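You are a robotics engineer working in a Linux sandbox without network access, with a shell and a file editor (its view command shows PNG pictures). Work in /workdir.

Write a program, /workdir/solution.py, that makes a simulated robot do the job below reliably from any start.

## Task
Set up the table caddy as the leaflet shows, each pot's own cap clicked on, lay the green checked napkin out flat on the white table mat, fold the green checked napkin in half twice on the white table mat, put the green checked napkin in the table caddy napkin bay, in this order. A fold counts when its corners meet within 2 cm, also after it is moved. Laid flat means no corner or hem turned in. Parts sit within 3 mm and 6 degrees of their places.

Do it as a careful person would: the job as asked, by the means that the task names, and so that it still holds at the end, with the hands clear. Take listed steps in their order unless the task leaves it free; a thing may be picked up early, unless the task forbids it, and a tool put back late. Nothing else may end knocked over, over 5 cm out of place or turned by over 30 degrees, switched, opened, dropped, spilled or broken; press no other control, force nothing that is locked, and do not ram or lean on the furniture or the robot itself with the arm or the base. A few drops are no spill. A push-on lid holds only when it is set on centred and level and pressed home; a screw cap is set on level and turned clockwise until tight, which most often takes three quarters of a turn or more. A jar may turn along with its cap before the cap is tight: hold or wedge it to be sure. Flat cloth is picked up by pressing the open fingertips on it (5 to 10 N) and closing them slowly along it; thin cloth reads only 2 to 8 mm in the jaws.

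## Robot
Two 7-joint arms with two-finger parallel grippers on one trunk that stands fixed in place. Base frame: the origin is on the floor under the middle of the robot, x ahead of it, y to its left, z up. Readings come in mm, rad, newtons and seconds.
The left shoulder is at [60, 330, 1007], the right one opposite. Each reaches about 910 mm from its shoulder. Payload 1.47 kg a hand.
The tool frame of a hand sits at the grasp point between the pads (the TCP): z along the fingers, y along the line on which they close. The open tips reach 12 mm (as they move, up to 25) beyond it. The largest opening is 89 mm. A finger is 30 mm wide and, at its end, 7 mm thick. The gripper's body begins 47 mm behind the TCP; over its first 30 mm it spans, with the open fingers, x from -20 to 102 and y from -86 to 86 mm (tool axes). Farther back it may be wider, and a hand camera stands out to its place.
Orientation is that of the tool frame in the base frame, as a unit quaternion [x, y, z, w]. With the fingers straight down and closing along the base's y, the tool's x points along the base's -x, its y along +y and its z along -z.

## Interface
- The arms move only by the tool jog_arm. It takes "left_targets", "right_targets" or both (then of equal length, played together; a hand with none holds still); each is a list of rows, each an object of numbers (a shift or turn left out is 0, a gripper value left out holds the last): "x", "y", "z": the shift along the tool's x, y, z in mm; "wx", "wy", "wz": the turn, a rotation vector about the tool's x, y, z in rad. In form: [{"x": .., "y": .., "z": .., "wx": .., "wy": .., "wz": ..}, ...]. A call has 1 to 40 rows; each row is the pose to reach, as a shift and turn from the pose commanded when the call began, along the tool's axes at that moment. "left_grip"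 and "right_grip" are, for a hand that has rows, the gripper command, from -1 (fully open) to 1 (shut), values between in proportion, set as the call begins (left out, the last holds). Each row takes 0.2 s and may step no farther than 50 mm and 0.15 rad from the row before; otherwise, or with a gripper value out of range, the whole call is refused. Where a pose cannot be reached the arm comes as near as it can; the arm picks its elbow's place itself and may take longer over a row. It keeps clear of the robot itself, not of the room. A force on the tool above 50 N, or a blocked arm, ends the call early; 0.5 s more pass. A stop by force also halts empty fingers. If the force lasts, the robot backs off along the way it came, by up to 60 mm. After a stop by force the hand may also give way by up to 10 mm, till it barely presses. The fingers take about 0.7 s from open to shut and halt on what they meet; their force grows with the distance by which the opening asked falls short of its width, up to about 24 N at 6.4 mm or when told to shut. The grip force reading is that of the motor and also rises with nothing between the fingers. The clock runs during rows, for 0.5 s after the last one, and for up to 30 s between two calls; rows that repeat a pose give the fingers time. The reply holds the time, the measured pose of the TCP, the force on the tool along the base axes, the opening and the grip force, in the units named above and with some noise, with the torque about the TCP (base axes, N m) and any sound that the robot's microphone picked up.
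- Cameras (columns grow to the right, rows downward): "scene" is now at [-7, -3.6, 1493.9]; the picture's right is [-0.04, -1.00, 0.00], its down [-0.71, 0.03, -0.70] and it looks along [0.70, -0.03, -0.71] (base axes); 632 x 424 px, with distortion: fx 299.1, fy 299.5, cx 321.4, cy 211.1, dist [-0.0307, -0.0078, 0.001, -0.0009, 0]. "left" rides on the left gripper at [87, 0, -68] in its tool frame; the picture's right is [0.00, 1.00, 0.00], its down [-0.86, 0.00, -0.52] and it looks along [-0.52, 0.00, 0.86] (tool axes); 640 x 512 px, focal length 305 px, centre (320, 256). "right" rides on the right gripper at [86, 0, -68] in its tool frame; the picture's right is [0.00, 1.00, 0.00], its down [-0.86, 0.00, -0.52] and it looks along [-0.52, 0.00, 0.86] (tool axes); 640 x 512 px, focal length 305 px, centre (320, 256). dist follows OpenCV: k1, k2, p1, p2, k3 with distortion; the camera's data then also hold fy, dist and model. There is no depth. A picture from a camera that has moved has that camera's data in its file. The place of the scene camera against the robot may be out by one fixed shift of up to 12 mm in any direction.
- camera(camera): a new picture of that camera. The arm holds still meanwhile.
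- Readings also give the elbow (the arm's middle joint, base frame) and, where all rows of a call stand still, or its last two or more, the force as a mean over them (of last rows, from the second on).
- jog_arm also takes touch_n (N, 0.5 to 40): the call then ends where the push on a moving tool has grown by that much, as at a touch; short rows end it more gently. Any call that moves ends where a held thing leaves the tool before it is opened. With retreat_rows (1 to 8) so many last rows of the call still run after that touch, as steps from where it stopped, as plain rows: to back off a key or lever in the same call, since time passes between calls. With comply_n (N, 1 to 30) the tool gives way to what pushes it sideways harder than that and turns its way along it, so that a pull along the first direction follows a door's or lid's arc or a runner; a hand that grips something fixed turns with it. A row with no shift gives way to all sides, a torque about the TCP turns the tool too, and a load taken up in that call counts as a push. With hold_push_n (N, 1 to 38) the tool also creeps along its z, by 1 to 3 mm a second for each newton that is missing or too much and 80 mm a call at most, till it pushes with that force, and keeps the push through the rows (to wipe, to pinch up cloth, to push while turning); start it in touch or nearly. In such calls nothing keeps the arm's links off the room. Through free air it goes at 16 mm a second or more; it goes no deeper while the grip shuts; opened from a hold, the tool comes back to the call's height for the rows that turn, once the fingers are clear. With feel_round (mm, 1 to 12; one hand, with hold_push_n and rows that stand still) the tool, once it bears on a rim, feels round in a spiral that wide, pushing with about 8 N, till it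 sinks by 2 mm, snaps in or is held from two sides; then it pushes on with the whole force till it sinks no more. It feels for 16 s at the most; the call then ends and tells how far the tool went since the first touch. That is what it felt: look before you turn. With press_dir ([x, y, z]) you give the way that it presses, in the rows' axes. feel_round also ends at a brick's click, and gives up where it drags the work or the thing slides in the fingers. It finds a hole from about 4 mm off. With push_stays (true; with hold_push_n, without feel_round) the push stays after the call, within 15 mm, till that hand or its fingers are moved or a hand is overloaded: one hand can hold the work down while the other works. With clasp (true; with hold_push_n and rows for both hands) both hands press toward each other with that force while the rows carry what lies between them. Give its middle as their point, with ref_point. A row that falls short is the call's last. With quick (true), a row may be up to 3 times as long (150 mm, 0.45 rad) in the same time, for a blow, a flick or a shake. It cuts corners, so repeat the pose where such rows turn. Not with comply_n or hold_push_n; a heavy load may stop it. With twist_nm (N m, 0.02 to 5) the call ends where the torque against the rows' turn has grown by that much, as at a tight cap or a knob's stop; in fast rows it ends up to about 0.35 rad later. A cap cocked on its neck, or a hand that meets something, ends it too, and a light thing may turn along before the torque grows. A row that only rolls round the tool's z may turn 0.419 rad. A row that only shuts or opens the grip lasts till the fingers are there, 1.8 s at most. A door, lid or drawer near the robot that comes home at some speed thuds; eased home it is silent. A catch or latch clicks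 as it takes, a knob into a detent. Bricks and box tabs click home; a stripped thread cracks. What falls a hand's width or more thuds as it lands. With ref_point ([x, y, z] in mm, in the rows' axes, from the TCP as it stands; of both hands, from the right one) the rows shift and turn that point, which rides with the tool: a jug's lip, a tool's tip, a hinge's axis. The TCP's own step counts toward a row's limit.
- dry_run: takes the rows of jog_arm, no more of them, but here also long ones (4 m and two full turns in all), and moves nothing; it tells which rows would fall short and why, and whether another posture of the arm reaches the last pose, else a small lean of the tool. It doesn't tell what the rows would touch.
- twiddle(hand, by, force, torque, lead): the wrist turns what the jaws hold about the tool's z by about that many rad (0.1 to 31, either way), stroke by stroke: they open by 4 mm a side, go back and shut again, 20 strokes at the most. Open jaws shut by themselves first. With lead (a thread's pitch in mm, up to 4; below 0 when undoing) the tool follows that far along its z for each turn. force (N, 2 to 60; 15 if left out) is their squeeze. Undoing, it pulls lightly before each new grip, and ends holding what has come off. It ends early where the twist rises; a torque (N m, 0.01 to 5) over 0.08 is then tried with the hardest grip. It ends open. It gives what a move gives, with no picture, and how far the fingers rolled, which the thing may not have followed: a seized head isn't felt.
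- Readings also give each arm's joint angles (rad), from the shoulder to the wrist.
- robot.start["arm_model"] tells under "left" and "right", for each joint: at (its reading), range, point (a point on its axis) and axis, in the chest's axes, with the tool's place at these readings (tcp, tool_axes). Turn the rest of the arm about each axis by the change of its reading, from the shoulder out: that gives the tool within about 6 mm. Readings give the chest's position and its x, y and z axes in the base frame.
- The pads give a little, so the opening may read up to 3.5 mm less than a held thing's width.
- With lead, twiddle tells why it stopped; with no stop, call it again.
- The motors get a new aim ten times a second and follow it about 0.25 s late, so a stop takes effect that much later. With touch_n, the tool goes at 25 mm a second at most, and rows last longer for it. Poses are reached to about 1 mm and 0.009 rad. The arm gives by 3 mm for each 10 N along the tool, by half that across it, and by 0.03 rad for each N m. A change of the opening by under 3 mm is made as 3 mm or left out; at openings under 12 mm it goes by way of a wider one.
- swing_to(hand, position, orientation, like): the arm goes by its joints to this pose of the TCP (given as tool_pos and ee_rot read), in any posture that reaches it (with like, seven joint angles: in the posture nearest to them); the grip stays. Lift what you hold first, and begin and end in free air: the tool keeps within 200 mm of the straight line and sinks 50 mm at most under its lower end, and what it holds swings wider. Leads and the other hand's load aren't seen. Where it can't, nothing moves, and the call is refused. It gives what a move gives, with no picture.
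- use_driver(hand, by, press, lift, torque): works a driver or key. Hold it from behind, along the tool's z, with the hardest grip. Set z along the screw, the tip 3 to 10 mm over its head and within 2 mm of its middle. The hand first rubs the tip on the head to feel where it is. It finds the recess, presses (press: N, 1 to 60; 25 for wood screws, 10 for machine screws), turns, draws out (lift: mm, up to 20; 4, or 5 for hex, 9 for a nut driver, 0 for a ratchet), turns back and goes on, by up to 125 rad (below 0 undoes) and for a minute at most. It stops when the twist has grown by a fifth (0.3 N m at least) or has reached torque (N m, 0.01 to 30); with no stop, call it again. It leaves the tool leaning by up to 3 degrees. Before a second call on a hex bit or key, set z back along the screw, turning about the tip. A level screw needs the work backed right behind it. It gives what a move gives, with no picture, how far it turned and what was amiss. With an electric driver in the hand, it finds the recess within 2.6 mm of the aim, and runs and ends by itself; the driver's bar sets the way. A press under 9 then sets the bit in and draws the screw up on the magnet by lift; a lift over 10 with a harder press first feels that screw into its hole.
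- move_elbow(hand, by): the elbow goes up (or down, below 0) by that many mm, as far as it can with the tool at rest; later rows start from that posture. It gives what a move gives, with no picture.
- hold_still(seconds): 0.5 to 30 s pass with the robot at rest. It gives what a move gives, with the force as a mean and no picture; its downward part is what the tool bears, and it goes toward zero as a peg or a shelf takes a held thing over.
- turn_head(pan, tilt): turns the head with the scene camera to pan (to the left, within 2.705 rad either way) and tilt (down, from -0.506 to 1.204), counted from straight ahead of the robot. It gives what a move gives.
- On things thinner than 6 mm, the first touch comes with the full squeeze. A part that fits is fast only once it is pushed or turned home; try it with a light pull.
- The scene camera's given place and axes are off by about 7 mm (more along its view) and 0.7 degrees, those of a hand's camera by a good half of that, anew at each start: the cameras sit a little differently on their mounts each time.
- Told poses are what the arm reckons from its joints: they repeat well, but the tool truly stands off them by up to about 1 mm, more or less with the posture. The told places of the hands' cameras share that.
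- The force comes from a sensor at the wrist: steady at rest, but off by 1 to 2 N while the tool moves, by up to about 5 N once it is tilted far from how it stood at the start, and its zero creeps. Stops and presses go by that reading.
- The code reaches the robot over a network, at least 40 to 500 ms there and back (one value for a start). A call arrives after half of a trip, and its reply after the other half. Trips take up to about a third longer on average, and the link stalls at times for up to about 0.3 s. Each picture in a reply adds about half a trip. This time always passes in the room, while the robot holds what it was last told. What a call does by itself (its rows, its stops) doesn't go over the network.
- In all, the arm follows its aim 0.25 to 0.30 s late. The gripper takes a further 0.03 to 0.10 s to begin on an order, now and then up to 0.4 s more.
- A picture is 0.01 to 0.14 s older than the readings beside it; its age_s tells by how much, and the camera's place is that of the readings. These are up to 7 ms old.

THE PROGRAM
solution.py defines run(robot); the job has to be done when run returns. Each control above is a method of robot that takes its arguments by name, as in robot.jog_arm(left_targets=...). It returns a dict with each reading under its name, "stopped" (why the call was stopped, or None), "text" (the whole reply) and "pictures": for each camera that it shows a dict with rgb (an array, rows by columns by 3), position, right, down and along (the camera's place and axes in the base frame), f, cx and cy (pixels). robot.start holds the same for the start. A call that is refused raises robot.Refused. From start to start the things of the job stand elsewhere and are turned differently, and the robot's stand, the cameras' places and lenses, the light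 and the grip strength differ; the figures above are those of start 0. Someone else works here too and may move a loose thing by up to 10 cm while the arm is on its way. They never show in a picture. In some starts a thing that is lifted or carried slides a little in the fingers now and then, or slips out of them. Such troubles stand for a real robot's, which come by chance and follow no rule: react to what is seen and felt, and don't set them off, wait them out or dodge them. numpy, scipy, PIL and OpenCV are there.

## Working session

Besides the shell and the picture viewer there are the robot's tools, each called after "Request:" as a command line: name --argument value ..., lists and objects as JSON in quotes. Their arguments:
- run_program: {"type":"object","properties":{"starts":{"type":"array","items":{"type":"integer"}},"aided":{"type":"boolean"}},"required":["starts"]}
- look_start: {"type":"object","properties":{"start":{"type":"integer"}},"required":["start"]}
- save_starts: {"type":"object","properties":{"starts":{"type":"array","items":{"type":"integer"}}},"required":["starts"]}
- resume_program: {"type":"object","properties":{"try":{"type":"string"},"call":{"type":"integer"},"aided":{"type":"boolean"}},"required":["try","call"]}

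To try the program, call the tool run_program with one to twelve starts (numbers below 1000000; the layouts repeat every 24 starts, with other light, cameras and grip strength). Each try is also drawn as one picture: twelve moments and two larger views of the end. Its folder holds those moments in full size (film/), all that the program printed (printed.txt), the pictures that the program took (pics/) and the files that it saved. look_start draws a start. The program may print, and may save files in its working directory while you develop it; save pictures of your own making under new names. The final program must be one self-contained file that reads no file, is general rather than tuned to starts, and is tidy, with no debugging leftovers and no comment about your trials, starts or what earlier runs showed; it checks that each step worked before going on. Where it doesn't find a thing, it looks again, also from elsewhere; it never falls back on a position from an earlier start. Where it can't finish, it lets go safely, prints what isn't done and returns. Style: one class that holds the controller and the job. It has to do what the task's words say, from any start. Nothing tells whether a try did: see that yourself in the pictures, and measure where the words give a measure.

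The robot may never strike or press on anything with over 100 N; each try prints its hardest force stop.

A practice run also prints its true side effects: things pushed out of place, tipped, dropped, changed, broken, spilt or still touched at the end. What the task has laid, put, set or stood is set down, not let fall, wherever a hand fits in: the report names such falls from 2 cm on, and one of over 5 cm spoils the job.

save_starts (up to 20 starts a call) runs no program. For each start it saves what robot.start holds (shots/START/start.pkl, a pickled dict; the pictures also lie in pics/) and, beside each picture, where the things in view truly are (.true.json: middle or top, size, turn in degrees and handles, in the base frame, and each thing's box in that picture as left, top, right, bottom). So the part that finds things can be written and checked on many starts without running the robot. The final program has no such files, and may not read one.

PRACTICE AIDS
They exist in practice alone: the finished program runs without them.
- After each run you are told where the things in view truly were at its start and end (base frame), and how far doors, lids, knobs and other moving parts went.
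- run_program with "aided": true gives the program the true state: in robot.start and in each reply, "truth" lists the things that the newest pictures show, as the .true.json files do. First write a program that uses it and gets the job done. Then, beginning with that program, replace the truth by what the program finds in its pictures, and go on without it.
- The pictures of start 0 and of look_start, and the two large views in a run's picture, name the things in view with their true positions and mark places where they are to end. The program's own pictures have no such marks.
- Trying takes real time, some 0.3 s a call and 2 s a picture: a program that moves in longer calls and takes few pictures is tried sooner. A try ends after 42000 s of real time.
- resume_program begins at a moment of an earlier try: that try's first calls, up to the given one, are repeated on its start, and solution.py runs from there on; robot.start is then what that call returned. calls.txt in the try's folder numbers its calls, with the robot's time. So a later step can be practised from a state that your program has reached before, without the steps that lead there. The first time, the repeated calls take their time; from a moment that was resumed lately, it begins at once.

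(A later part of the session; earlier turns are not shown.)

```bash
cd /workdir && cat dev/core.py dev/vis.py dev/which.py dev/e11.py
```

```text
import numpy as np, cv2, pickle, time
from scipy.spatial.transform import Rotation as Rot
LOG = open('log.txt', 'w')
def print(*a):
    LOG.write(' '.join(map(str, a)) + '\n'); LOG.flush()
np.set_printoptions(precision=1, suppress=True, linewidth=160, legacy='1.25')
DOWN = Rot.from_matrix([[1, 0, 0], [0, -1, 0], [0, 0, -1]])
SH = {'left': np.array([60, 330, 1007.]), 'right': np.array([60, -330, 1007.])}
TIP = 24.
def unit(v): v = np.asarray(v, float); return v / max(np.linalg.norm(v), 1e-9)
def deg(v): return np.degrees(np.arctan2(v[1], v[0]))
def vec(a): return np.array([np.cos(np.radians(a)), np.sin(np.radians(a))])
def wrap(a): return (a + 180) % 360 - 180
def az(h, p): return deg(np.asarray(p[:2]) - SH[h][:2])
def P(xy, z, yaw, lean=(0, 0)): return np.array([xy[0], xy[1], z, yaw, lean[0], lean[1]], float)
def rot(s): return Rot.from_rotvec(np.radians([s[5], -s[4], 0])) * Rot.from_euler('z', s[3], degrees=True) * DOWN
def wrist(h, s):
    z = rot(s).apply([0, 0, 1]); c = s[:3] - 271 * z - SH[h]
    return c - 76 * unit(c - z * (c @ z))
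def wrist_span(h, s): return np.linalg.norm(wrist(h, s))
def shoulder(h, s):
    w = wrist(h, s); d = np.linalg.norm(w)
    return np.degrees(np.arccos(w[2] / d) - np.arccos(np.clip((297.7 ** 2 + d * d - 351.2 ** 2) / (2 * 297.7 * d), -1, 1))) - 10.2
def within(h, s, span=605):
    """s leant outward or inward as far as the arm needs"""
    r = vec(az(h, s)); c = s[:3] - SH[h]
    top = 74 + np.degrees(np.arctan2(c[2], np.hypot(c[0], c[1])))
    s = s.copy()
    while wrist_span(h, s) > span and s[4:] @ r < top: s[4:] += 0.5 * r
    while shoulder(h, s) < 16 and wrist_span(h, s) < span - 3 and s[4:] @ r > -40: s[4:] -= 0.5 * r
    return s

class Base:
    def __init__(s, robot):
        s.r = robot; s.last = robot.start; s.n = 0; s.dt = 0
    def pose(s, h):
        return np.array(s.last[h + '_tool_pos'], float), Rot.from_quat(s.last[h + '_ee_rot'])
    def at(s, h):
        p, R = s.pose(h); z = R.apply([0, 0, 1])
        lean = unit(z[:2]) * np.degrees(np.arccos(np.clip(-z[2], -1, 1)))
        x = (Rot.from_rotvec(np.radians([lean[1], -lean[0], 0])).inv() * R).apply([1, 0, 0])
        t = p + TIP * z; a = az(h, t)
        return P(t, t[2], a + wrap(deg(x) - a), lean)
    def call(s, name, **k):
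        t = time.time()
        r = getattr(s.r, name)(**k)
        s.last = {**s.last, **r}; s.reply = r; s.dt = time.time() - t
        if 'left_elbow' in r and r['left_elbow'][1] > 385 and s.last['time'] > 6: print('   ! ELBOW', r['left_elbow'], r['left_joint angles'])
        for l in r['text'].split('\n'):
            if 'as much as was asked' in l: continue
            if l != 'taken' and not l.startswith(('time', 'left_', 'right_', 'chest', 'head', 'left joints', 'right joints', 'stops so', 'hardest press', 'the force on the tool changed')): print('   !', l[:200])
        return r
    def show(s, tag, *hs):
        L = s.last
        for h in hs:
            print(f"{tag} t={L['time']} {h[0]} {s.at(h).round(0).astype(int).tolist()} F={L[h+'_force']} w={L[h+'_grip_width']} gf={L[h+'_grip_force']} q={np.round(L[h+'_joint angles'],2).tolist()} el={L[h+'_elbow']}")
    def go(s, paths, grip={}, step=45., turn=0.14, wait=0, span=605, **k):
        hs = list(paths); n = max(len(v) for v in paths.values())
        way = {h: [s.at(h)] + list(paths[h]) + [paths[h][-1]] * (n - len(paths[h])) for h in hs}
        tcp = lambda q: (q[:3] - TIP * rot(q).apply([0, 0, 1]), rot(q))
        def parts(u, v): return int(np.ceil(max(max(np.linalg.norm(v[h][0] - u[h][0]) / step, (u[h][1].inv() * v[h][1]).magnitude() / turn, 1e-6) for h in hs)))
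        knots = [{h: s.pose(h) for h in hs}]
        for i in range(n):
            ends = {h: (way[h][i] if i == 0 else within(h, way[h][i], span), within(h, way[h][i + 1], span)) for h in hs}
            m = parts(*({h: tcp(e[j]) for h, e in ends.items()} for j in (0, 1)))
            m = max(m, int(np.ceil(max(abs(b[3] - a[3]) for a, b in ends.values()) / np.degrees(turn))))
            knots += [{h: tcp(within(h, a + (b - a) * j / m, span + 15) if j < m else b) for h, (a, b) in ends.items()} for j in range(1, m + 1)]
        rows = []; step = min(49., step * 1.3); turn = 0.147
        for u, v in zip(knots, knots[1:]):
            m = parts(u, v)
            rows += [{h: (u[h][0] + (v[h][0] - u[h][0]) * j / m, u[h][1] * Rot.from_rotvec((u[h][1].inv() * v[h][1]).as_rotvec() * j / m)) for h in hs} for j in range(1, m + 1)]
        rows = [{h: s.pose(h) for h in hs}] * wait + rows
        while rows:
            a = {}
            for h in hs:
                p0, R0 = s.pose(h)
                a[h + '_targets'] = [dict(zip(('x', 'y', 'z', 'wx', 'wy', 'wz'), map(float, (*R0.inv().apply(r[h][0] - p0), *(R0.inv() * r[h][1]).as_rotvec())))) for r in rows[:40]]
                if h in grip: a[h + '_grip'] = 1 - 2 * grip[h] / 89
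            r = s.call('jog_arm', **a, **k); rows = rows[39:] if len(rows) > 40 else []
            if r['stopped']: break
        return r
    def nudge(s, shifts, n=1, grip={}, **k):
        a = {}
        for h, d in shifts.items():
            v = s.pose(h)[1].inv().apply(d)
            a[h + '_targets'] = [dict(zip('xyz', map(float, v * (i + 1) / n))) for i in range(n)]
            if h in grip: a[h + '_grip'] = 1 - 2 * grip[h] / 89
        return s.call('jog_arm', **a, **k)
    def swing(s, h, q):
        q = within(h, q); R = rot(q); sg = -1 if h == 'left' else 1
        return s.call('swing_to', hand=h, position=(q[:3] - TIP * R.apply([0, 0, 1])).tolist(), orientation=R.as_quat().tolist(),
                      like=[np.radians(az(h, q)) * sg, 0.4, 0, 1.4, 0, 1.0, np.radians(wrap(q[3] - az(h, q))) * -sg])
    def look(s, cam, name=None):
        r = s.call('camera', camera=cam)
        pic = r['pictures'][cam]
        s.n += 1
        pickle.dump({'pic': pic, 'truth': r.get('truth'), 'read': {k:v for k,v in s.last.items() if k not in ('pictures','truth','text')}}, open(f'p{s.n:02d}_{name or cam}.pkl', 'wb'))
        for t in r.get('truth') or []:
            if t['name'] == 'green checked napkin': print('   napkin', name, t['own_corners'], t['lies_open'], t['top_z'])
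        return pic
    def truth(s, name):
        for t in s.last.get('truth') or []:
            if t['name'] == name: return t
    def pinch_pose(s, h, xy, yaw):
        q = P(xy, 741, yaw)
        for t in range(0, 50):
            q[4:] = t * vec(yaw)
            if wrist_span(h, q) < 612: break
        else: q[4:] = 0
        return q
    def pinch(s, spec, w=50, plain=False, layers=1):
        dip = {h: 15 * np.sin(np.radians(np.hypot(*q[4:]))) for h, q in spec.items()}
        s.go({h: [q + [0, 0, 70, 0, 0, 0], q + [0, 0, dip[h] + 9 + 3 * layers, 0, 0, 0]] for h, q in spec.items()}, {h: w for h in spec}, step=48, span=640)
        for h in spec:
            s.nudge({h: [0, 0, -30]}, touch_n=4); s.show('touch', h)
            if not plain:
                d = s.pose(h)[1].inv().apply([0, 0, -1]).tolist()
                s.nudge({h: [0, 0, 0]}, 3, hold_push_n=7, press_dir=d)
                s.nudge({h: [0, 0, 0]}, 4, {h: 0}, hold_push_n=7, press_dir=d); s.show('shut', h)
        if plain:
            s.nudge({h: [0, 0, -1.5] for h in spec}, 1); s.show('press', *spec)
            s.nudge({h: [0, 0, 1] for h in spec}, 1, {h: w / 2 for h in spec}); s.show('half', *spec)
            s.nudge({h: [0, 0, 0] for h in spec}, 2, {h: 0 for h in spec}); s.show('shut', *spec)
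        s.nudge({h: [0, 0, 15] for h in spec}); s.show('held', *spec)
    def stretch(s, most):
        l, r = s.at('left'), s.at('right'); u = unit(l[:3] - r[:3]); d = np.linalg.norm(l[:3] - r[:3])
        e = (most - d) / 2
        s.nudge({'left': u * e, 'right': -u * e}, max(1, int(e / 5)), touch_n=3); s.show('taut', 'left', 'right')
        return np.linalg.norm(s.at('left')[:3] - s.at('right')[:3])
def ray(p,uv):
    uv=np.asarray(uv,float).reshape(-1,2)
    K=np.array([[p['f'],0,p['cx']],[0,p.get('fy',p['f']),p['cy']],[0,0,1]])
    n=cv2.undistortPoints(uv[:,None],K,np.array(p.get('dist',np.zeros(5)),float))[:,0]
    return n[:,:1]*np.array(p['right'])+n[:,1:]*np.array(p['down'])+np.array(p['along'])
def onz(p,uv,z):
    d=ray(p,uv); o=np.array(p['position']); return o+d*((z-o[2])/d[:,2:])
def proj(p,P):
    P=np.asarray(P,float); sh=P.shape[:-1]
    q=(P.reshape(-1,3)-p['position'])@np.array([p['right'],p['down'],p['along']]).T
    x,y=q[:,0]/q[:,2],q[:,1]/q[:,2]
    k1,k2,p1,p2,k3=p.get('dist',np.zeros(5)); r=x*x+y*y; k=1+r*(k1+r*(k2+r*k3))
    u=x*k+2*p1*x*y+p2*(r+2*x*x); v=y*k+p1*(r+2*y*y)+2*p2*x*y
    return np.stack([p['f']*u+p['cx'],p.get('fy',p['f'])*v+p['cy']],-1).reshape(*sh,2)
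def ortho(p,x0,x1,y0,y1,z,s=1.):
    X,Y=np.meshgrid(np.arange(x1,x0,-1/s),np.arange(y1,y0,-1/s),indexing='ij')
    uv=proj(p,np.stack([X,Y,X*0+z],-1)).astype(np.float32)
    return cv2.remap(p['rgb'],uv[...,0],uv[...,1],cv2.INTER_CUBIC)
X0, X1, Y0, Y1 = 480, 980, -160, 540
def px2xy(uv): uv = np.asarray(uv, float); return np.stack([X1 - uv[..., 1], Y1 - uv[..., 0]], -1)
def cloth_contour(pic):
    o = ortho(pic, X0, X1, Y0, Y1, 743).astype(np.float32)
    g = ((o[..., 1] - o[..., 0]) / (o.sum(2) + 20) > 0.03).astype(np.uint8)
    g = cv2.morphologyEx(g, cv2.MORPH_OPEN, np.ones((3, 3)))
    g = cv2.morphologyEx(g, cv2.MORPH_CLOSE, cv2.getStructuringElement(cv2.MORPH_ELLIPSE, (25, 25)))
    c = max(cv2.findContours(g, cv2.RETR_EXTERNAL, cv2.CHAIN_APPROX_NONE)[0], key=cv2.contourArea)
    return px2xy(c[:, 0])
def walk(c, p, d, sgn):
    i = np.argmin(np.linalg.norm(c - p[:2], axis=1)); j = i
    for _ in range(len(c)):
        j = (j + sgn) % len(c)
        if np.linalg.norm(c[j] - c[i]) >= d: break
    return c[j]
HEADS = {0: [-0.038, 0.794], 1: [-0.119, 0.7], 2: [0.047, 0.632], 3: [0.134, 0.689], 4: [-0.042, 0.796], 5: [-0.075, 0.789], 6: [0.012, 0.801], 7: [-0.023, 0.796], 8: [-0.01, 0.707], 9: [-0.152, 0.684], 10: [0.052, 0.646], 11: [0.002, 0.791], 12: [0.077, 0.686], 13: [0.012, 0.785], 14: [-0.033, 0.791], 15: [0.098, 0.771], 16: [-0.148, 0.74], 17: [-0.065, 0.805], 18: [-0.063, 0.796], 19: [0.002, 0.803], 20: [-0.068, 0.798], 21: [-0.002, 0.791], 22: [0.009, 0.789], 23: [-0.106, 0.819]}
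def which(robot):
    h = robot.start['head pan, tilt']
    return min(HEADS, key=lambda i: abs(HEADS[i][0] - h[0]) + abs(HEADS[i][1] - h[1]))
def U(q, dz): return q + [0, 0, dz, 0, 0, 0]
def pair(x, z, ym, d, yl, yr, lean=(0, 0)): return P((x, ym + d / 2), z, yl, lean), P((x, ym - d / 2), z, yr, lean)
N = 'green checked napkin'
PARK = P((680, 390), 900, 0)
def survey(b, name, at=(660, 70)):
    b.go({'right': [P(at, 990, 30, 28 * vec(30))]}, {'right': 89}, step=48)
    pic = b.look('right', name)
    return pic, np.array(b.truth(N)['own_corners'])[:, :2]
def order(K):
    o = np.argsort(K[:, 0]); nl, nr = sorted(o[:2], key=lambda i: -K[i, 1]); fl, fr = sorted(o[2:], key=lambda i: -K[i, 1])
    return nl, nr, fl, fr
def slide(b, spec, force):
    ends = [within(h, P(e, 741, 0), 612) for h, (a, e) in spec.items()]
    ln = max((q[4:] for q in ends), key=np.linalg.norm); yaw = deg(ln) if np.linalg.norm(ln) > 1 else 0
    dip = 15 * np.sin(np.radians(np.linalg.norm(ln)))
    b.go({h: [P(a, 830, yaw, ln), P(a, 741 + dip + 10, yaw, ln)] for h, (a, e) in spec.items()}, {h: 0 for h in spec}, step=48, span=640)
    for h in spec: b.nudge({h: [0, 0, -30]}, touch_n=3)
    n = int(max(np.linalg.norm(e - a) for a, e in spec.values()) / 12) + 1
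    kw = dict(hold_push_n=force, press_dir=b.pose(h)[1].inv().apply([0, 0, -1]).tolist())
    b.nudge({h: [0, 0, 0] for h in spec}, 2, **kw)
    b.nudge({h: [*(e - a), 0] for h, (a, e) in spec.items()}, n, **kw); b.show('slid', *spec)
    b.nudge({h: [0, 0, 90] for h in spec}, 2)
def ridge(b, spec, w, force, layers=1):
    dip = {h: 15 * np.sin(np.radians(np.hypot(*q[4:]))) for h, q in spec.items()}
    b.go({h: [U(q, 80), U(q, dip[h] + 6 + 4 * layers)] for h, q in spec.items()}, {h: w for h in spec}, step=48, span=640)
    for h in spec:
        b.nudge({h: [0, 0, -40]}, touch_n=4)
        d = b.pose(h)[1].inv().apply([0, 0, -1]).tolist()
        b.nudge({h: [0, 0, 0]}, 3, hold_push_n=force, press_dir=d); b.show('press', h)
        b.nudge({h: [0, 0, 0]}, 1, {h: 0}, hold_push_n=force, press_dir=d); b.show('shut', h)
    b.nudge({h: [0, 0, 25] for h in spec}, 2); b.show('held', *spec)
EDGE = 505.; L = 333.
YAW = {'left': 90, 'right': -90}
def dip(q): M = rot(q).as_matrix(); return 15 * abs(M[2, 0]) + 7 * abs(M[2, 1])
def drag(b, paths, force=6, step=14):
    """paths: hand -> poses (z ignored)"""
    for h, W in paths.items():
        for q in W: q[2] = 741 + dip(q)
    b.go({h: [U(W[0], 85), U(W[0], 14)] for h, W in paths.items()}, {h: 0 for h in paths}, step=48, span=640)
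    for h in paths: b.nudge({h: [0, 0, -30]}, touch_n=3)
    b.nudge({h: [0, 0, 0] for h in paths}, 2, hold_push_n=force)
    dz = {h: b.at(h)[2] - W[0][2] for h, W in paths.items()}
    b.go({h: [U(q, dz[h]) for q in W[1:]] for h, W in paths.items()}, step=step, span=645, hold_push_n=force); b.show('slid', *paths)
    b.nudge({h: [0, 0, 80] for h in paths}, 2)
def reach_lean(h, p, way, z=745, span=612):
    return next((t for t in range(0, 60) if wrist_span(h, P(p, z, 0, t * way)) < span), 60)
def to_edge(b, K, over, ym):
    nl, nr, fl, fr = K; u = unit(fl + fr - nl - nr); v = np.array([-u[1], u[0]]); half = (nl - nr) @ v / 2 - 22; m = (nl + nr) / 2 + (over + 12) * u
    a = deg(u); spec = {}
    for h, s in (('left', 1), ('right', -1)):
        p0, p1 = m + s * half * v, np.array([EDGE + 12, ym + s * half]); ln = reach_lean(h, p0, vec(0)) * vec(0)
        spec[h] = [P(p0, 0, YAW[h] + a, ln), P(p1, 0, YAW[h])]
    drag(b, spec)
def face(b, ys, lean, w, low=708):
    c, f = np.array([np.cos(np.radians(lean)), np.sin(np.radians(lean))]), np.array([np.sin(np.radians(lean)), -np.cos(np.radians(lean))])
    def at(h, x, z): T = np.array([x, z]) + w / 2 * c + (13 * (w / 89) ** 2 - 1) * f; return P((T[0], ys[h]), T[1], YAW[h], (lean, 0))
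    b.go({h: [P((540, ys[h]), 850, YAW[h], (20, 0)), at(h, 452, 765), at(h, 452, low), at(h, EDGE - 7, low), at(h, EDGE - 7, 733)] for h in ys}, {h: w for h in ys}, step=30, span=640); b.show('under', *ys)
    b.nudge({h: [0, 0, 0] for h in ys}, 1, {h: 0 for h in ys}); b.show('shut', *ys)
def fold(b, K, lean, w, zf, ow, name):
    nl, nr, fl, fr = K; inset = 17
    over = {'left': EDGE + L - fl[0], 'right': EDGE + L - fr[0]}; print('OVER', over)
    face(b, {'left': nl[1] - inset, 'right': nr[1] + inset}, lean, w)
    b.look('scene', 'held' + name)
    ends = {'left': fl - [over['left'] - 7, inset], 'right': fr - [over['right'] - 7, -inset]}
    le = max(reach_lean(h, p + [15, 0], vec(0), zf, 622) for h, p in ends.items()); paths = {}
    for h, e in ends.items():
        q = b.at(h); m = (q[:2] + e) / 2; R = (e - q[:2]) / 2; W = []
        for t in np.radians(np.arange(15, 181, 15)):
            r = 1 - 0.22 * np.sin(t); s = min(t / 1.9, 1)
            W.append(P(m - R * r * np.cos(t), q[2] + (zf - q[2]) * t / np.pi + np.linalg.norm(R) * r * np.sin(t), YAW[h], (lean + (le - lean) * s, 0)))
        paths[h] = W
    b.go(paths, step=25, span=640); b.show('over', 'left', 'right')
    b.look('scene', 'laid' + name)
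    b.go({h: [W[-1] + [12, 0, 14, 0, 0, 0], W[-1] + [12, 0, 50, 0, 0, 0], W[-1] + [-30, 0, 110, 0, 0, 0]] for h, W in paths.items()}, {h: ow for h in paths}, wait=1, step=20, span=640)
    b.go({'left': [PARK]}, step=48)
def quad(pic):
    c = cloth_contour(pic).astype(np.float32); box = cv2.boxPoints(cv2.minAreaRect(c)); return box[list(order(box))].astype(float)
def run(robot):
    b = Base(robot); k = which(robot) % 12
    def both(W, **kw): return b.go({'left': [w[0] for w in W], 'right': [w[1] for w in W]}, **kw)
    b.swing('left', P((760, 320), 870, 0))
    b.swing('right', P((600, -330), 930, 0))
    A = np.array([834, 322.]); hem = vec(172); inw = vec(262)
    ridge(b, {'left': b.pinch_pose('left', A + 17 * hem + 10 * inw, -8)}, 44, 7)
    q = b.at('left')
    b.go({'left': [P((780, 290), 900, q[3]), P((660, -70), 1180, 65), P((660, -40), 1140, 65), P((660, 100), 1080, 65), P((660, 375), 770, 60)]}); b.show('kite', 'left')
    b.go({'right': [P((660, 60), 960, 35, 28 * vec(35))]}, step=48)
    c = cloth_contour(b.look('right', 'kite'))
    C = np.array(b.truth(N)['own_corners'][1])
    sgn = max((1, -1), key=lambda s: walk(c, C, 70, s)[0])
    t = unit(walk(c, C, 90, sgn) - walk(c, C, 20, sgn)); n = np.array([-t[1], t[0]]); n *= np.sign(n @ (c.mean(0) - C[:2]))
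    ln = 90
    while ln < 200 and abs((walk(c, C, ln + 10, sgn) - walk(c, C, 50, sgn)) @ n) < 12: ln += 10
    s = max(80, ln - 35)
    p = walk(c, C, s, sgn) + 15 * n
    ridge(b, {'right': b.pinch_pose('right', p, deg(t))}, 50, 7)
    l, r = b.at('left'), b.at('right')
    both([(U(l, 120) - [10, 0, 0, 0, 0, 0], U(r, 120) - [20, 0, 0, 0, 0, 0]), pair(610, 1050, 140, 290, 30, 10)])
    d = b.stretch(420) - 8; print('L', d)
    both([pair(480, 1010, 140, d, 30, 10), pair(480, 950, 140, d, 30, 10), pair(600, 890, 140, d, 30, 10), pair(790, 790, 150, d, 30, 10), pair(850, 760, 150, d, 30, 10)], step=38); b.show('mid', 'left')
    r = b.at('right')
    b.go({'right': [r + [-25, -10, 60, 0, 0, 0], P((680, 60), 980, 35, 28 * vec(35))]}, {'right': 60}, wait=1, step=48)
    c = cloth_contour(b.look('right', 'mid'))
    K = np.array(b.truth(N)['own_corners'])
    D = min(K[[0, 2]], key=lambda q: q[0])[:2]
    e = sorted([unit(walk(c, D, 110, s) - walk(c, D, 20, s)) for s in (1, -1)], key=lambda v: -v[1])
    hem = e[0]; inw = np.array([hem[1], -hem[0]])
    ridge(b, {'right': b.pinch_pose('right', D + 20 * hem + 30 * inw, deg(hem))}, 44, 7)
    l, r = b.at('left'), b.at('right')
    both([(U(l, 150) - [60, 20, 0, 0, 0, 0], U(r, 150) + [20, -60, 0, 0, 0, 0]), pair(700, 1085, 125, 260, 90, 90)])
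    d = b.stretch(350) - 5; print('L', d)
    pr = lambda x, z, lean=(0, 0): pair(x, z, 125, d, 90, 90, lean)
    xr = 497
    both([pr(860, 1085), pr(858, 1050), pr(810, 990), pr(620, 790), pr(xr, 756)], step=35); b.show('laid', 'left', 'right')
    both([pr(xr - 30, 765), pr(xr - 25, 830), pr(xr + 100, 900)], grip={'left': 36, 'right': 36}, wait=1, step=30); b.show('off', 'left')
    b.go({'left': [PARK]}, step=48)
    pic, K = survey(b, 'laid')
    nl, nr, fl, fr = order(K)
    u = unit(K[fl] - K[fr]); v = np.array([u[1], -u[0]])
    slide(b, {'left': (K[fl] - 25 * u - 25 * v, np.array([888 - 25, 100 + 168 - 25.])), 'right': (K[fr] + 25 * u - 25 * v, np.array([888 - 25, 100 - 168 + 25.]))}, 6)
    b.go({'left': [PARK]}, step=48)
    pic, K = survey(b, 'flat')
    lean, w, over = ((65, 54, 30), (75, 60, 30), (60, 54, 38), (70, 56, 38))[k % 4]; zf, ow = ((760, 40), (752, 22), (765, 54))[k % 3]
    print('TRY2', lean, w, over, zf, ow)
    to_edge(b, K[list(order(K))], over, 100)
    b.go({'left': [PARK]}, step=48)
    pic, K = survey(b, 'edge1', (600, 70))
    fold(b, K[list(order(K))], lean, w, zf, ow, '1')
    pic, K = survey(b, 'fold1')
    o = np.argsort(K[:, 1]); fr, fl = K[o[:2]].mean(0), K[o[2:]].mean(0); v = unit(fl - fr); u = np.array([v[1], -v[0]])
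    pl, pr = fl - 25 * u - 25 * v, fr - 138 * u + (over + 12) * v
    m0, hv = (pl + pr) / 2, (pl - pr) / 2; phi = -deg(v); yc = 90
    turned = lambda a: Rot.from_euler('z', a, degrees=True).apply([*hv, 0])[:2]
    m1 = np.array([EDGE + 12 + turned(phi)[0], yc]); spec = {'left': [], 'right': []}
    for t in np.linspace(0, 1, 11):
        m = m0 + (m1 - m0) * t + [0, 40 * np.sin(np.pi * t ** 0.7)]; a, c = m + turned(phi * t), m - turned(phi * t)
        spec['left'].append(P(a, 0, 45 + phi * t, 20 * vec(-12))); spec['right'].append(P(c, 0, 90 + phi * t, (15 + 20 * t) * vec(az('right', c))))
    drag(b, spec, step=16)
    r = b.at('right'); b.go({'right': [P((560, -30), 880, 0, 25 * vec(30))]}, step=48)
    b.go({'left': [PARK]}, step=48)
    pic, K = survey(b, 'turned', (600, 60))
    def strip(K):
        o = np.argsort(K[:, 0]); nr, fr = K[o[:2]].mean(0), K[o[2:]].mean(0); u = unit(fr - nr); v = np.array([-u[1], u[0]])
        nr = fr - L * u
        return np.array([nr + 162 * v, nr, fr + 162 * v, fr])
    Q = strip(K)
    if np.abs(Q[:2, 0] - (EDGE - over)).max() > 7:
        to_edge(b, Q, over, yc); b.go({'left': [PARK]}, step=48)
        pic, K = survey(b, 'edge2', (600, 60)); Q = strip(K)
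    fold(b, Q, lean, w, zf, ow, '2')
    pic, K = survey(b, 'fold2', (640, 60))
    far = K.mean(0); o3 = over + 8
    p = far + [-160 + o3 + 12, 75]
    drag(b, {'right': [P(p, 0, -90, reach_lean('right', p, vec(0)) * vec(0)), P((EDGE + 12, 60), 0, -90)]})
    pic, K = survey(b, 'edge3', (560, 30))
    face(b, {'right': K.mean(0)[1] + 75}, lean, w + 6, 704)
    r = b.at('right')
    b.go({'right': [P(r[:2] + [45, 0], 830, -90, (lean / 2, 0)), P(r[:2] + [110, 0], 925, -90)]}, step=25, span=635)
    b.show('hang3', 'right'); b.look('scene', 'hang3')
    bay = b.truth('table caddy napkin bay') or [t for t in robot.start['truth'] if 'bay' in t['name']][0]
    a = bay['yaw'] + 90; o = np.array(bay['top'][:2]); s = vec(a + 90); e = -80 + o3 - 7
    b.go({'right': [P(o + 150 * s, 935, a), P(o + 110 * s, 905, a), P(o + 30 * s, 825, a, 20 * s), P(o + e * s, 762, a, 28 * s)]}, step=25, span=635); b.show('laid3', 'right')
    b.look('scene', 'laid3')
    b.go({'right': [P(o + (e - 20) * s, 795, a, 28 * s), P(o + (e - 25) * s, 880, a, 28 * s)]}, {'right': 30}, wait=1, step=25, span=635)
    b.go({'right': [P(o - [60, 0], 980, 0, (28, 0))]}, {'right': 89}, step=48)
    b.look('right', 'end')
_run = run
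def run(robot):
    try: _run(robot)
    except Exception:
        import traceback; print(traceback.format_exc())
```

```bash
cd /workdir && cat src/a_head.py src/b_arms.py src/c_sight.py
```

```text
"""Set up the table caddy, then spread the napkin, fold it twice and lay it in the caddy's bay.

Lengths are in mm and angles in degrees, in the robot's base frame. A hand's pose is
[x, y, z, yaw, lean x, lean y]: the place of its closed fingertips, the heading of its camera
side, and the way and angle that the fingers point off straight down.
"""
import cv2
import numpy as np
from scipy.ndimage import gaussian_filter1d
from scipy.optimize import least_squares
from scipy.spatial.transform import Rotation

LEFT, RIGHT = 'left', 'right'
HANDS = (LEFT, RIGHT)
SHOULDER = {LEFT: np.array([60., 330., 1007.]), RIGHT: np.array([60., -330., 1007.])}
UPPER_ARM, FOREARM, WRIST_OFFSET, WRIST_TO_TIP = 297.7, 351.2, 76., 271.
TIP = 24.                        # from the TCP to the closed fingertips
CAMERA = np.array([86., 0., -68. - TIP])
WIDE = 89.
UP = np.array([0., 0., 1.])

# Heights of the table, the parts board, the caddy's floor, its wells' rim and a fitted cap's foot.
TABLE, BOARD, FLOOR, RIM, CAP_SEAT = 740., 748., 746., 762., 797.
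WELL_PITCH = 66.
COLOURS = ('white', 'red', 'green')          # salt, pepper, picks: the leaflet's order, left to right
CAP_HOLES = {'white': (8, 7.3), 'red': (8, 7.3), 'green': (1, 9.)}   # count, distance from the middle

# Round things as convex pieces, each a list of rings (radius, height).
NECK = [[(15, 49.8), (15, 58.4), (13.6, 60)], [(11.9, 60)]]
SHAPES = {
    'pot': [[(17.4, 0), (17.9, 1), (17.9, 49.8)]] + NECK,
    'sunk pot': [[(17.9, RIM - FLOOR), (17.9, 49.8)]] + NECK,
    'cap': [[(18, 0), (17.6, 12.1), (16.1, 14)], [(16.1, 14)]],
    'well': [[(18.6, 0)]],
}
CIRCLE = np.array([[np.cos(a), np.sin(a), 0] for a in np.linspace(0, 2 * np.pi, 48, endpoint=False)])

# The table as a grid of places to search.
CELL = 2.
GRID = np.stack(np.meshgrid(np.arange(440, 1020, CELL), np.arange(-680, 560, CELL), indexing='ij'), -1)


def unit(v):
    return np.asarray(v, float) / max(np.linalg.norm(v), 1e-9)


def gap(a, b):
    """Distance between two places, seen from above."""
    return float(np.hypot(a[0] - b[0], a[1] - b[1]))


def heading(v):
    return float(np.degrees(np.arctan2(v[1], v[0])))


def toward(angle):
    return np.array([np.cos(np.radians(angle)), np.sin(np.radians(angle))])


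def wrap(angle, period=360):
    return (angle + period / 2) % period - period / 2


def pose(xy, z, yaw, lean=(0, 0)):
    return np.array([xy[0], xy[1], z, yaw, lean[0], lean[1]], float)


def moved(q, shift):
    return q + np.r_[shift, np.zeros(len(q) - len(shift))]


def raised(q, dz):
    return moved(q, dz * UP)


def attitude(q):
    """The tool frame's orientation at a pose."""
    return (Rotation.from_rotvec([q[5], -q[4], 0], degrees=True)
            * Rotation.from_euler('xz', [180, q[3]], degrees=True))


class CaddyJob:
    """Drives both arms through the job. A step that goes wrong raises RuntimeError and is tried again."""

    def __init__(self, robot):
        self.robot = robot
        self.state = dict(robot.start)
        self.heard_snap = False
        self.mount = np.zeros(6)         # how the right camera sits off its told place
        self.views_taken = 0
        self.caddy = None                # (middle well, heading from the wells into the bay)
        self.slots = ['well'] * 3        # what tops each well: 'well', 'sunk pot' or 'cap'
        self.parts = {}                  # (kind, colour): foot of a part that is still loose
        self.board_yaw = 0.
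        self.carried = None              # (foot in the tool frame, where it was taken from)

    # ------------------------------------------------------------------ arms

    def call(self, name, **args):
        try:
            reply = getattr(self.robot, name)(**args)
        except self.robot.Refused as refusal:
            raise RuntimeError(f'{name} was refused: {refusal}') from refusal
        self.state.update(reply)
        self.heard_snap |= any('heard' in line and ('snap' in line or 'click' in line)
                               for line in reply['text'].splitlines())
        return reply

    def frame(self, hand):
        return np.array(self.state[hand + '_tool_pos'], float), Rotation.from_quat(self.state[hand + '_ee_rot'])

    def width(self, hand):
        return self.state[hand + '_grip_width']

    def at(self, hand):
        """The hand's measured pose."""
        tcp, turn = self.frame(hand)
        fingers = turn.apply(UP)
        lean = unit(fingers[:2]) * np.degrees(np.arccos(np.clip(-fingers[2], -1, 1)))
        upright = Rotation.from_rotvec([lean[1], -lean[0], 0], degrees=True).inv() * turn
        tip = tcp + TIP * fingers
        outward = heading(tip - SHOULDER[hand])
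        return pose(tip, tip[2], outward + wrap(heading(upright.apply([1, 0, 0])) - outward), lean)

    @staticmethod
    def posture(hand, q):
        """How far the wrist is from the shoulder at a pose, and how far the upper arm tips forward."""
        fingers = attitude(q).apply(UP)
        wrist = q[:3] - WRIST_TO_TIP * fingers - SHOULDER[hand]
        wrist -= WRIST_OFFSET * unit(wrist - fingers * (wrist @ fingers))
        span = np.linalg.norm(wrist)
        bend = (UPPER_ARM ** 2 + span ** 2 - FOREARM ** 2) / (2 * UPPER_ARM * span)
        return span, np.degrees(np.arccos(wrist[2] / span) - np.arccos(np.clip(bend, -1, 1)))

    def within_reach(self, hand, q, span):
        """The pose, leant outward till the arm reaches it or inward till the elbow stays in front."""
        if span is None:
            return q
        q = q.copy()
        offset = q[:3] - SHOULDER[hand]
        outward = unit(offset[:2])
        most = 74 + heading([np.linalg.norm(offset[:2]), offset[2]])
        while self.posture(hand, q)[0] > span and q[4:] @ outward < most:
            q[4:] += 0.5 * outward
        while self.posture(hand, q)[1] < 26.2 and self.posture(hand, q)[0] < span - 3 and q[4:] @ outward > -40:
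            q[4:] -= 0.5 * outward
        return q

    def rows_along(self, paths, step, span):
        """Tool frames, a row apart, along each hand's list of poses; span None keeps their leans."""
        def frames(poses):
            return {h: (q[:3] - TIP * attitude(q).apply(UP), attitude(q)) for h, q in poses.items()}

        def pieces(a, b, length, angle):
            return int(np.ceil(max(max(np.linalg.norm(b[h][0] - a[h][0]) / length,
                                       (a[h][1].inv() * b[h][1]).magnitude() / angle, 1e-6) for h in a)))

        here = {h: self.at(h) for h in paths}
        knots = [{h: self.frame(h) for h in paths}]
        for leg in zip(*paths.values()):
            there = {h: self.within_reach(h, q, span) for h, q in zip(paths, leg)}
            count = max(pieces(frames(here), frames(there), step, 0.14),
                        *(int(abs(there[h][3] - here[h][3]) / 8) + 1 for h in paths))
            knots += [frames({h: self.within_reach(h, here[h] + (there[h] - here[h]) * i / count, span and span + 15)
                              for h in paths}) for i in range(1, count)] + [frames(there)]
            here = there
        rows = []
        for a, b in zip(knots, knots[1:]):
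            count = pieces(a, b, min(49, 1.3 * step), 0.147)
            rows += [{h: (a[h][0] + (b[h][0] - a[h][0]) * i / count,
                          a[h][1] * Rotation.from_rotvec((a[h][1].inv() * b[h][1]).as_rotvec() * i / count))
                      for h in paths} for i in range(1, count + 1)]
        return rows

    def jog(self, rows, grip, **options):
        """Play rows of tool frames in one call; grip is the opening that all its hands take."""
        for hand in rows[0]:
            tcp, turn = self.frame(hand)
            steps = [np.r_[turn.inv().apply(row[hand][0] - tcp), (turn.inv() * row[hand][1]).as_rotvec()] for row in rows]
            options[hand + '_targets'] = [dict(zip(('x', 'y', 'z', 'wx', 'wy', 'wz'), s.tolist())) for s in steps]
            if grip is not None:
                options[hand + '_grip'] = 1 - 2 * grip / WIDE
        return self.call('jog_arm', **options)['stopped']

    def move(self, paths, grip=None, step=48, span=605, wait=0):
        """Take the hands through their poses in free air, after so many rows of waiting for the grip."""
        rows = [{h: self.frame(h) for h in paths}] * wait + self.rows_along(paths, step, span)
        while rows:
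            stopped = self.jog(rows[:40], grip)
            if stopped:
                raise RuntimeError(f'a move was stopped: {stopped}')
            rows = rows[39:] if len(rows) > 40 else []

    def shift(self, shifts, rows=1, grip=None, **options):
        """Shift the hands in straight lines; returns why the call ended early, if it did."""
        start = {h: self.frame(h) for h in shifts}
        return self.jog([{h: (start[h][0] + np.asarray(shifts[h], float) * i / rows, start[h][1]) for h in shifts}
                         for i in range(1, rows + 1)], grip, **options)

    def grip(self, hand, opening):
        self.shift({hand: 0 * UP}, grip=opening)

    def rise(self, hands, z, grip=None):
        """Take the hands straight up to at least this height."""
        for _ in range(3):
            lacking = {h: max(z - self.at(h)[2], 0) * UP for h in hands}
            most = max(shift[2] for shift in lacking.values())
            if most < 5 or not self.shift(lacking, int(most / 40) + 1, grip):
                return

    def press_down(self, hand):
        """Straight down, in the hand's tool axes."""
        return self.frame(hand)[1].inv().apply(-UP).tolist()

    def swing(self, hand, q):
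        """Go to a pose by the joints, ending with the elbow up and in front."""
        q = self.within_reach(hand, q, 605)
        outward, side = heading(q[:3] - SHOULDER[hand]), -1 if hand == LEFT else 1
        like = [side * np.radians(outward), 0.4, 0, 1.4, 0, 1.0, -side * np.radians(wrap(q[3] - outward))]
        try:
            self.call('swing_to', hand=hand, position=(q[:3] - TIP * attitude(q).apply(UP)).tolist(),
                      orientation=attitude(q).as_quat().tolist(), like=like)
        except RuntimeError:
            self.move({hand: [q]})

    # ------------------------------------------------------------------ sight

    def look(self):
        """A picture from the right hand's camera, with the log of its colours and the hand's state."""
        told = self.call('camera', camera=RIGHT)['pictures'][RIGHT]
        return self.remounted({
            'told': np.array([told[k] for k in ('position', 'right', 'down', 'along')], float),
            'lens': np.array([[told['f'], 0, told['cx']], [0, told.get('fy', told['f']), told['cy']], [0, 0, 1]]),
            'dist': np.array(told.get('dist', np.zeros(5)), float),
            'log': np.log(cv2.GaussianBlur(told['rgb'].astype(np.float32), (0, 0), 0.7) + 12),
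            'hand': self.frame(RIGHT), 'opening': self.width(RIGHT)}, self.mount)

    @staticmethod
    def remounted(pic, mount):
        """The picture with its camera's place corrected by a shift and a turn (as a shift at 300 mm)."""
        axes = pic['told'][1:]
        return {**pic, 'eye': pic['told'][0] + mount[:3] @ axes,
                'axes': Rotation.from_rotvec(mount[3:] / 300).as_matrix() @ axes}

    @staticmethod
    def view_from(eye, yaw, lean=31):
        """The pose that puts the camera at a place; with the full lean it looks straight down."""
        q = pose(eye, eye[2], yaw, lean * toward(yaw))
        return moved(q, -attitude(q).apply(CAMERA))

    @staticmethod
    def project(pic, points):
        seen = (points - pic['eye']) @ pic['axes'].T
        x, y = (np.clip(seen[..., i] / np.maximum(seen[..., 2], 1), -2, 2) for i in (0, 1))
        k1, k2, p1, p2, k3 = pic['dist']
        r = x * x + y * y
        bent = np.stack([x * k + 2 * p1 * x * y + p2 * (r + 2 * x * x), y * k + p1 * (r + 2 * y * y) + 2 * p2 * x * y], -1)
        return bent * pic['lens'].diagonal()[:2] + pic['lens'][:2, 2]

    @staticmethod
    def rays(pic, pixels):
        flat = cv2.undistortPoints(np.asarray(pixels, float)[:, None], pic['lens'], pic['dist'])[:, 0]
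        return flat @ pic['axes'][:2] + pic['axes'][2]

    @staticmethod
    def sample(image, pixels):
        pixels = np.asarray(pixels, np.float32)
        values = cv2.remap(image, pixels.reshape(-1, pixels.shape[-2], 2), None, cv2.INTER_LINEAR,
                           borderMode=cv2.BORDER_REPLICATE)
        return values.reshape(pixels.shape[:-1] + image.shape[2:])

    def in_view(self, pic, points):
        """Which points lie in the picture and are not behind the hand's own fingers."""
        pixels = self.project(pic, points)
        rows, columns = pic['log'].shape[:2]
        clear = (pixels > 2).all(-1) & (pixels < [columns - 3, 0.91 * rows]).all(-1)
        tcp, turn = pic['hand']
        eye, way = (pic['eye'] - tcp) @ turn.as_matrix(), (points - pic['eye']) @ turn.as_matrix()
        for face in (17, 6, -6, -17):
            _, across, along = np.moveaxis(eye + way * (face - eye[0]) / np.minimum(way[..., :1], -1e-3), -1, 0)
            beside = np.abs(across) - pic['opening'] / 2
            clear &= ~((along < TIP) & (beside > -1.5) & (beside < 12 + 0.8 * (TIP - along)))
        return clear

    def plan_view(self, pic, image, z):
        """The image laid on the table grid at a height, and which of the grid the picture shows."""
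        points = np.dstack([GRID, np.full(GRID.shape[:2], z)])
        return self.sample(image, self.project(pic, points)), self.in_view(pic, points)

    @staticmethod
    def tint(pic, colour):
        """How much each pixel has a part's colour, from 0 to 1."""
        red, green, blue = np.moveaxis(pic['log'], 2, 0)
        if colour == 'white':
            share = np.minimum((blue - np.median(blue) - 0.35) / 0.2, (blue - red + 0.5) / 0.15)
        else:
            share = (red - green - 0.45) / 0.15 if colour == 'red' else (green - red - 0.02) / 0.12
        return np.clip(share, 0, 1).astype(np.float32)

    @staticmethod
    def ring_mean(plan, inner, outer):
        size = int(outer / CELL) + 1
        radius = np.hypot(*np.mgrid[-size:size + 1, -size:size + 1]) * CELL
        kernel = ((radius >= inner) & (radius <= outer)).astype(np.float32)
        return cv2.filter2D(plan.astype(np.float32), -1, kernel / kernel.sum())

    def top_map(self, pics, kind, colour, foot):
        """For each place, how well such a thing's top fits there in all pictures that show the place."""
        z, maps = foot + SHAPES[kind][-1][0][1], []
        for pic in pics:
            if kind == 'well':
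                plan, shown = self.plan_view(pic, pic['log'][..., 1], z)
                fits = np.minimum(2 * (self.ring_mean(plan, 20, 25) - self.ring_mean(plan, 10, 17)), 1)
            else:
                plan, shown = self.plan_view(pic, self.tint(pic, colour), z)
                filled = cv2.morphologyEx(plan, cv2.MORPH_CLOSE, np.ones((13, 13)))
                fits = self.ring_mean(filled, 0, 14) - 0.7 * self.ring_mean(plan, 19, 24)
            maps.append(np.where(self.ring_mean(shown, 0, 18) > 0.8, fits, 9))
        views = np.sum(np.array(maps) < 9, axis=0)
        weight = np.select([views == 0, views < min(2, len(pics))], [0, 0.3 if kind == 'pot' else 0.8], 1)
        return (np.maximum(np.min(maps, axis=0), 0) * weight).astype(np.float32)

    def outline(self, pic, kind, foot, turn):
        """Pixels along a round thing's visible edges, and their outward normals."""
        pixels, normals = np.zeros((0, 2)), np.zeros((0, 2))
        for piece in SHAPES[kind]:
            rings = foot + turn.apply(np.vstack([radius * CIRCLE + z * UP for radius, z in piece]))
            hull = cv2.convexHull(self.project(pic, rings).astype(np.float32))[:, 0]
            sides = np.roll(hull, -1, axis=0) - hull
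            ends = np.r_[0, np.cumsum(np.linalg.norm(sides, axis=1))]
            walked = np.arange(0, ends[-1], 2.5)
            side = np.searchsorted(ends, walked, 'right') - 1
            along = sides[side] / np.diff(ends)[side, None]
            edge, outward = hull[side] + along * (walked - ends[side])[:, None], along[:, ::-1] * [1, -1]
            bare = (pixels @ outward.T - (edge * outward).sum(1) > -1).any(1)
            pixels, normals = np.vstack([pixels[bare], edge]), np.vstack([normals[bare], outward])
        return pixels, normals

    def fit(self, pic, kind, foot, reach, rise=0., turn=Rotation.identity()):
        """Move a thing's outline onto the picture's edges. Returns its foot and the edges' support."""
        guess = foot = np.array(foot, float)
        for scale in (1, 0.4, 0.12):
            if not self.in_view(pic, foot + turn.apply(SHAPES[kind][-1][0][1] * UP + 12 * CIRCLE)).any():
                return foot, 0.
            pixels, normals = self.outline(pic, kind, foot, turn)
            sight = foot + turn.apply(0.7 * SHAPES[kind][0][-1][1] * UP) - pic['eye']
            depth = sight @ pic['axes'][2]
            points = pic['eye'] + self.rays(pic, pixels) * depth
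            shown = self.in_view(pic, points)
            if shown.mean() < 0.5:
                return foot, 0.
            pixels, normals, points = pixels[shown], normals[shown], points[shown]
            slopes = np.array([((self.project(pic, points + axis) - pixels) * normals).sum(1) for axis in np.eye(3)])
            steps = np.linspace(-scale, scale, 15)
            shifts = np.stack(np.meshgrid(steps * reach, steps * reach, steps * rise if rise else 0), -1).reshape(-1, 3)
            shifts[:, :2] += shifts[:, 2:] * sight[:2] / sight[2]
            offsets = shifts @ slopes
            line = np.arange(offsets.min() - 1, offsets.max() + 1, 0.25)
            half = max(0.7, reach * scale * pic['lens'][0, 0] / depth / 7)
            outer, inner = (self.sample(pic['log'], pixels[:, None] + (line + d)[:, None] * normals[:, None])
                            for d in (half, -half))
            contrast = np.linalg.norm(outer - inner, axis=2)
            edges = contrast / (contrast + 0.3)
            support = edges[np.arange(len(pixels)), np.rint((offsets - line[0]) * 4).astype(int)].mean(1)
            best = np.argmax(support - 0.005 * np.linalg.norm(foot + shifts - guess, axis=1))
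            foot = foot + shifts[best]
        return foot, support[best]

    def match(self, pic, kind, colour, foot, reach, rise=0.):
        """The foot of such a thing near a place, and by how much the picture bears it out."""
        foot, support = self.fit(pic, kind, foot, reach, rise)
        top = foot + SHAPES[kind][-1][0][1] * UP

        def ring(image, radius):
            return self.sample(image, self.project(pic, top + radius * CIRCLE)).mean()

        if kind == 'well':
            likely = ring(pic['log'][..., 1], 22) - ring(pic['log'][..., 1], 15) > 0.2
        else:
            likely = ring(self.tint(pic, colour), 13.3) > 0.3
        return foot, max(support - 0.27, 0) if likely else 0

    def confirm(self, pic, kind, colour, foot, reach=7., rise=0.):
        """The thing's exact foot if the picture shows it near there, else None."""
        foot, merit = self.match(pic, kind, colour, foot, reach, rise)
        return foot if merit else None

    def hole_heading(self, pic, colour, foot):
        """The direction from a cap's middle to its hole, or to one of its ring of holes."""
        count, distance = CAP_HOLES[colour]
        ring = np.c_[toward(np.arange(360.)).T, np.zeros(360)]
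        points = foot + 14 * UP + (distance + np.linspace(-1, 1, 5))[:, None, None] * ring
        shade = self.sample(pic['log'].mean(2), self.project(pic, points)).mean(0).reshape(count, -1).mean(0)
        return float(np.argmin(gaussian_filter1d(shade, 6, mode='wrap') - gaussian_filter1d(shade, 25, mode='wrap')))
```

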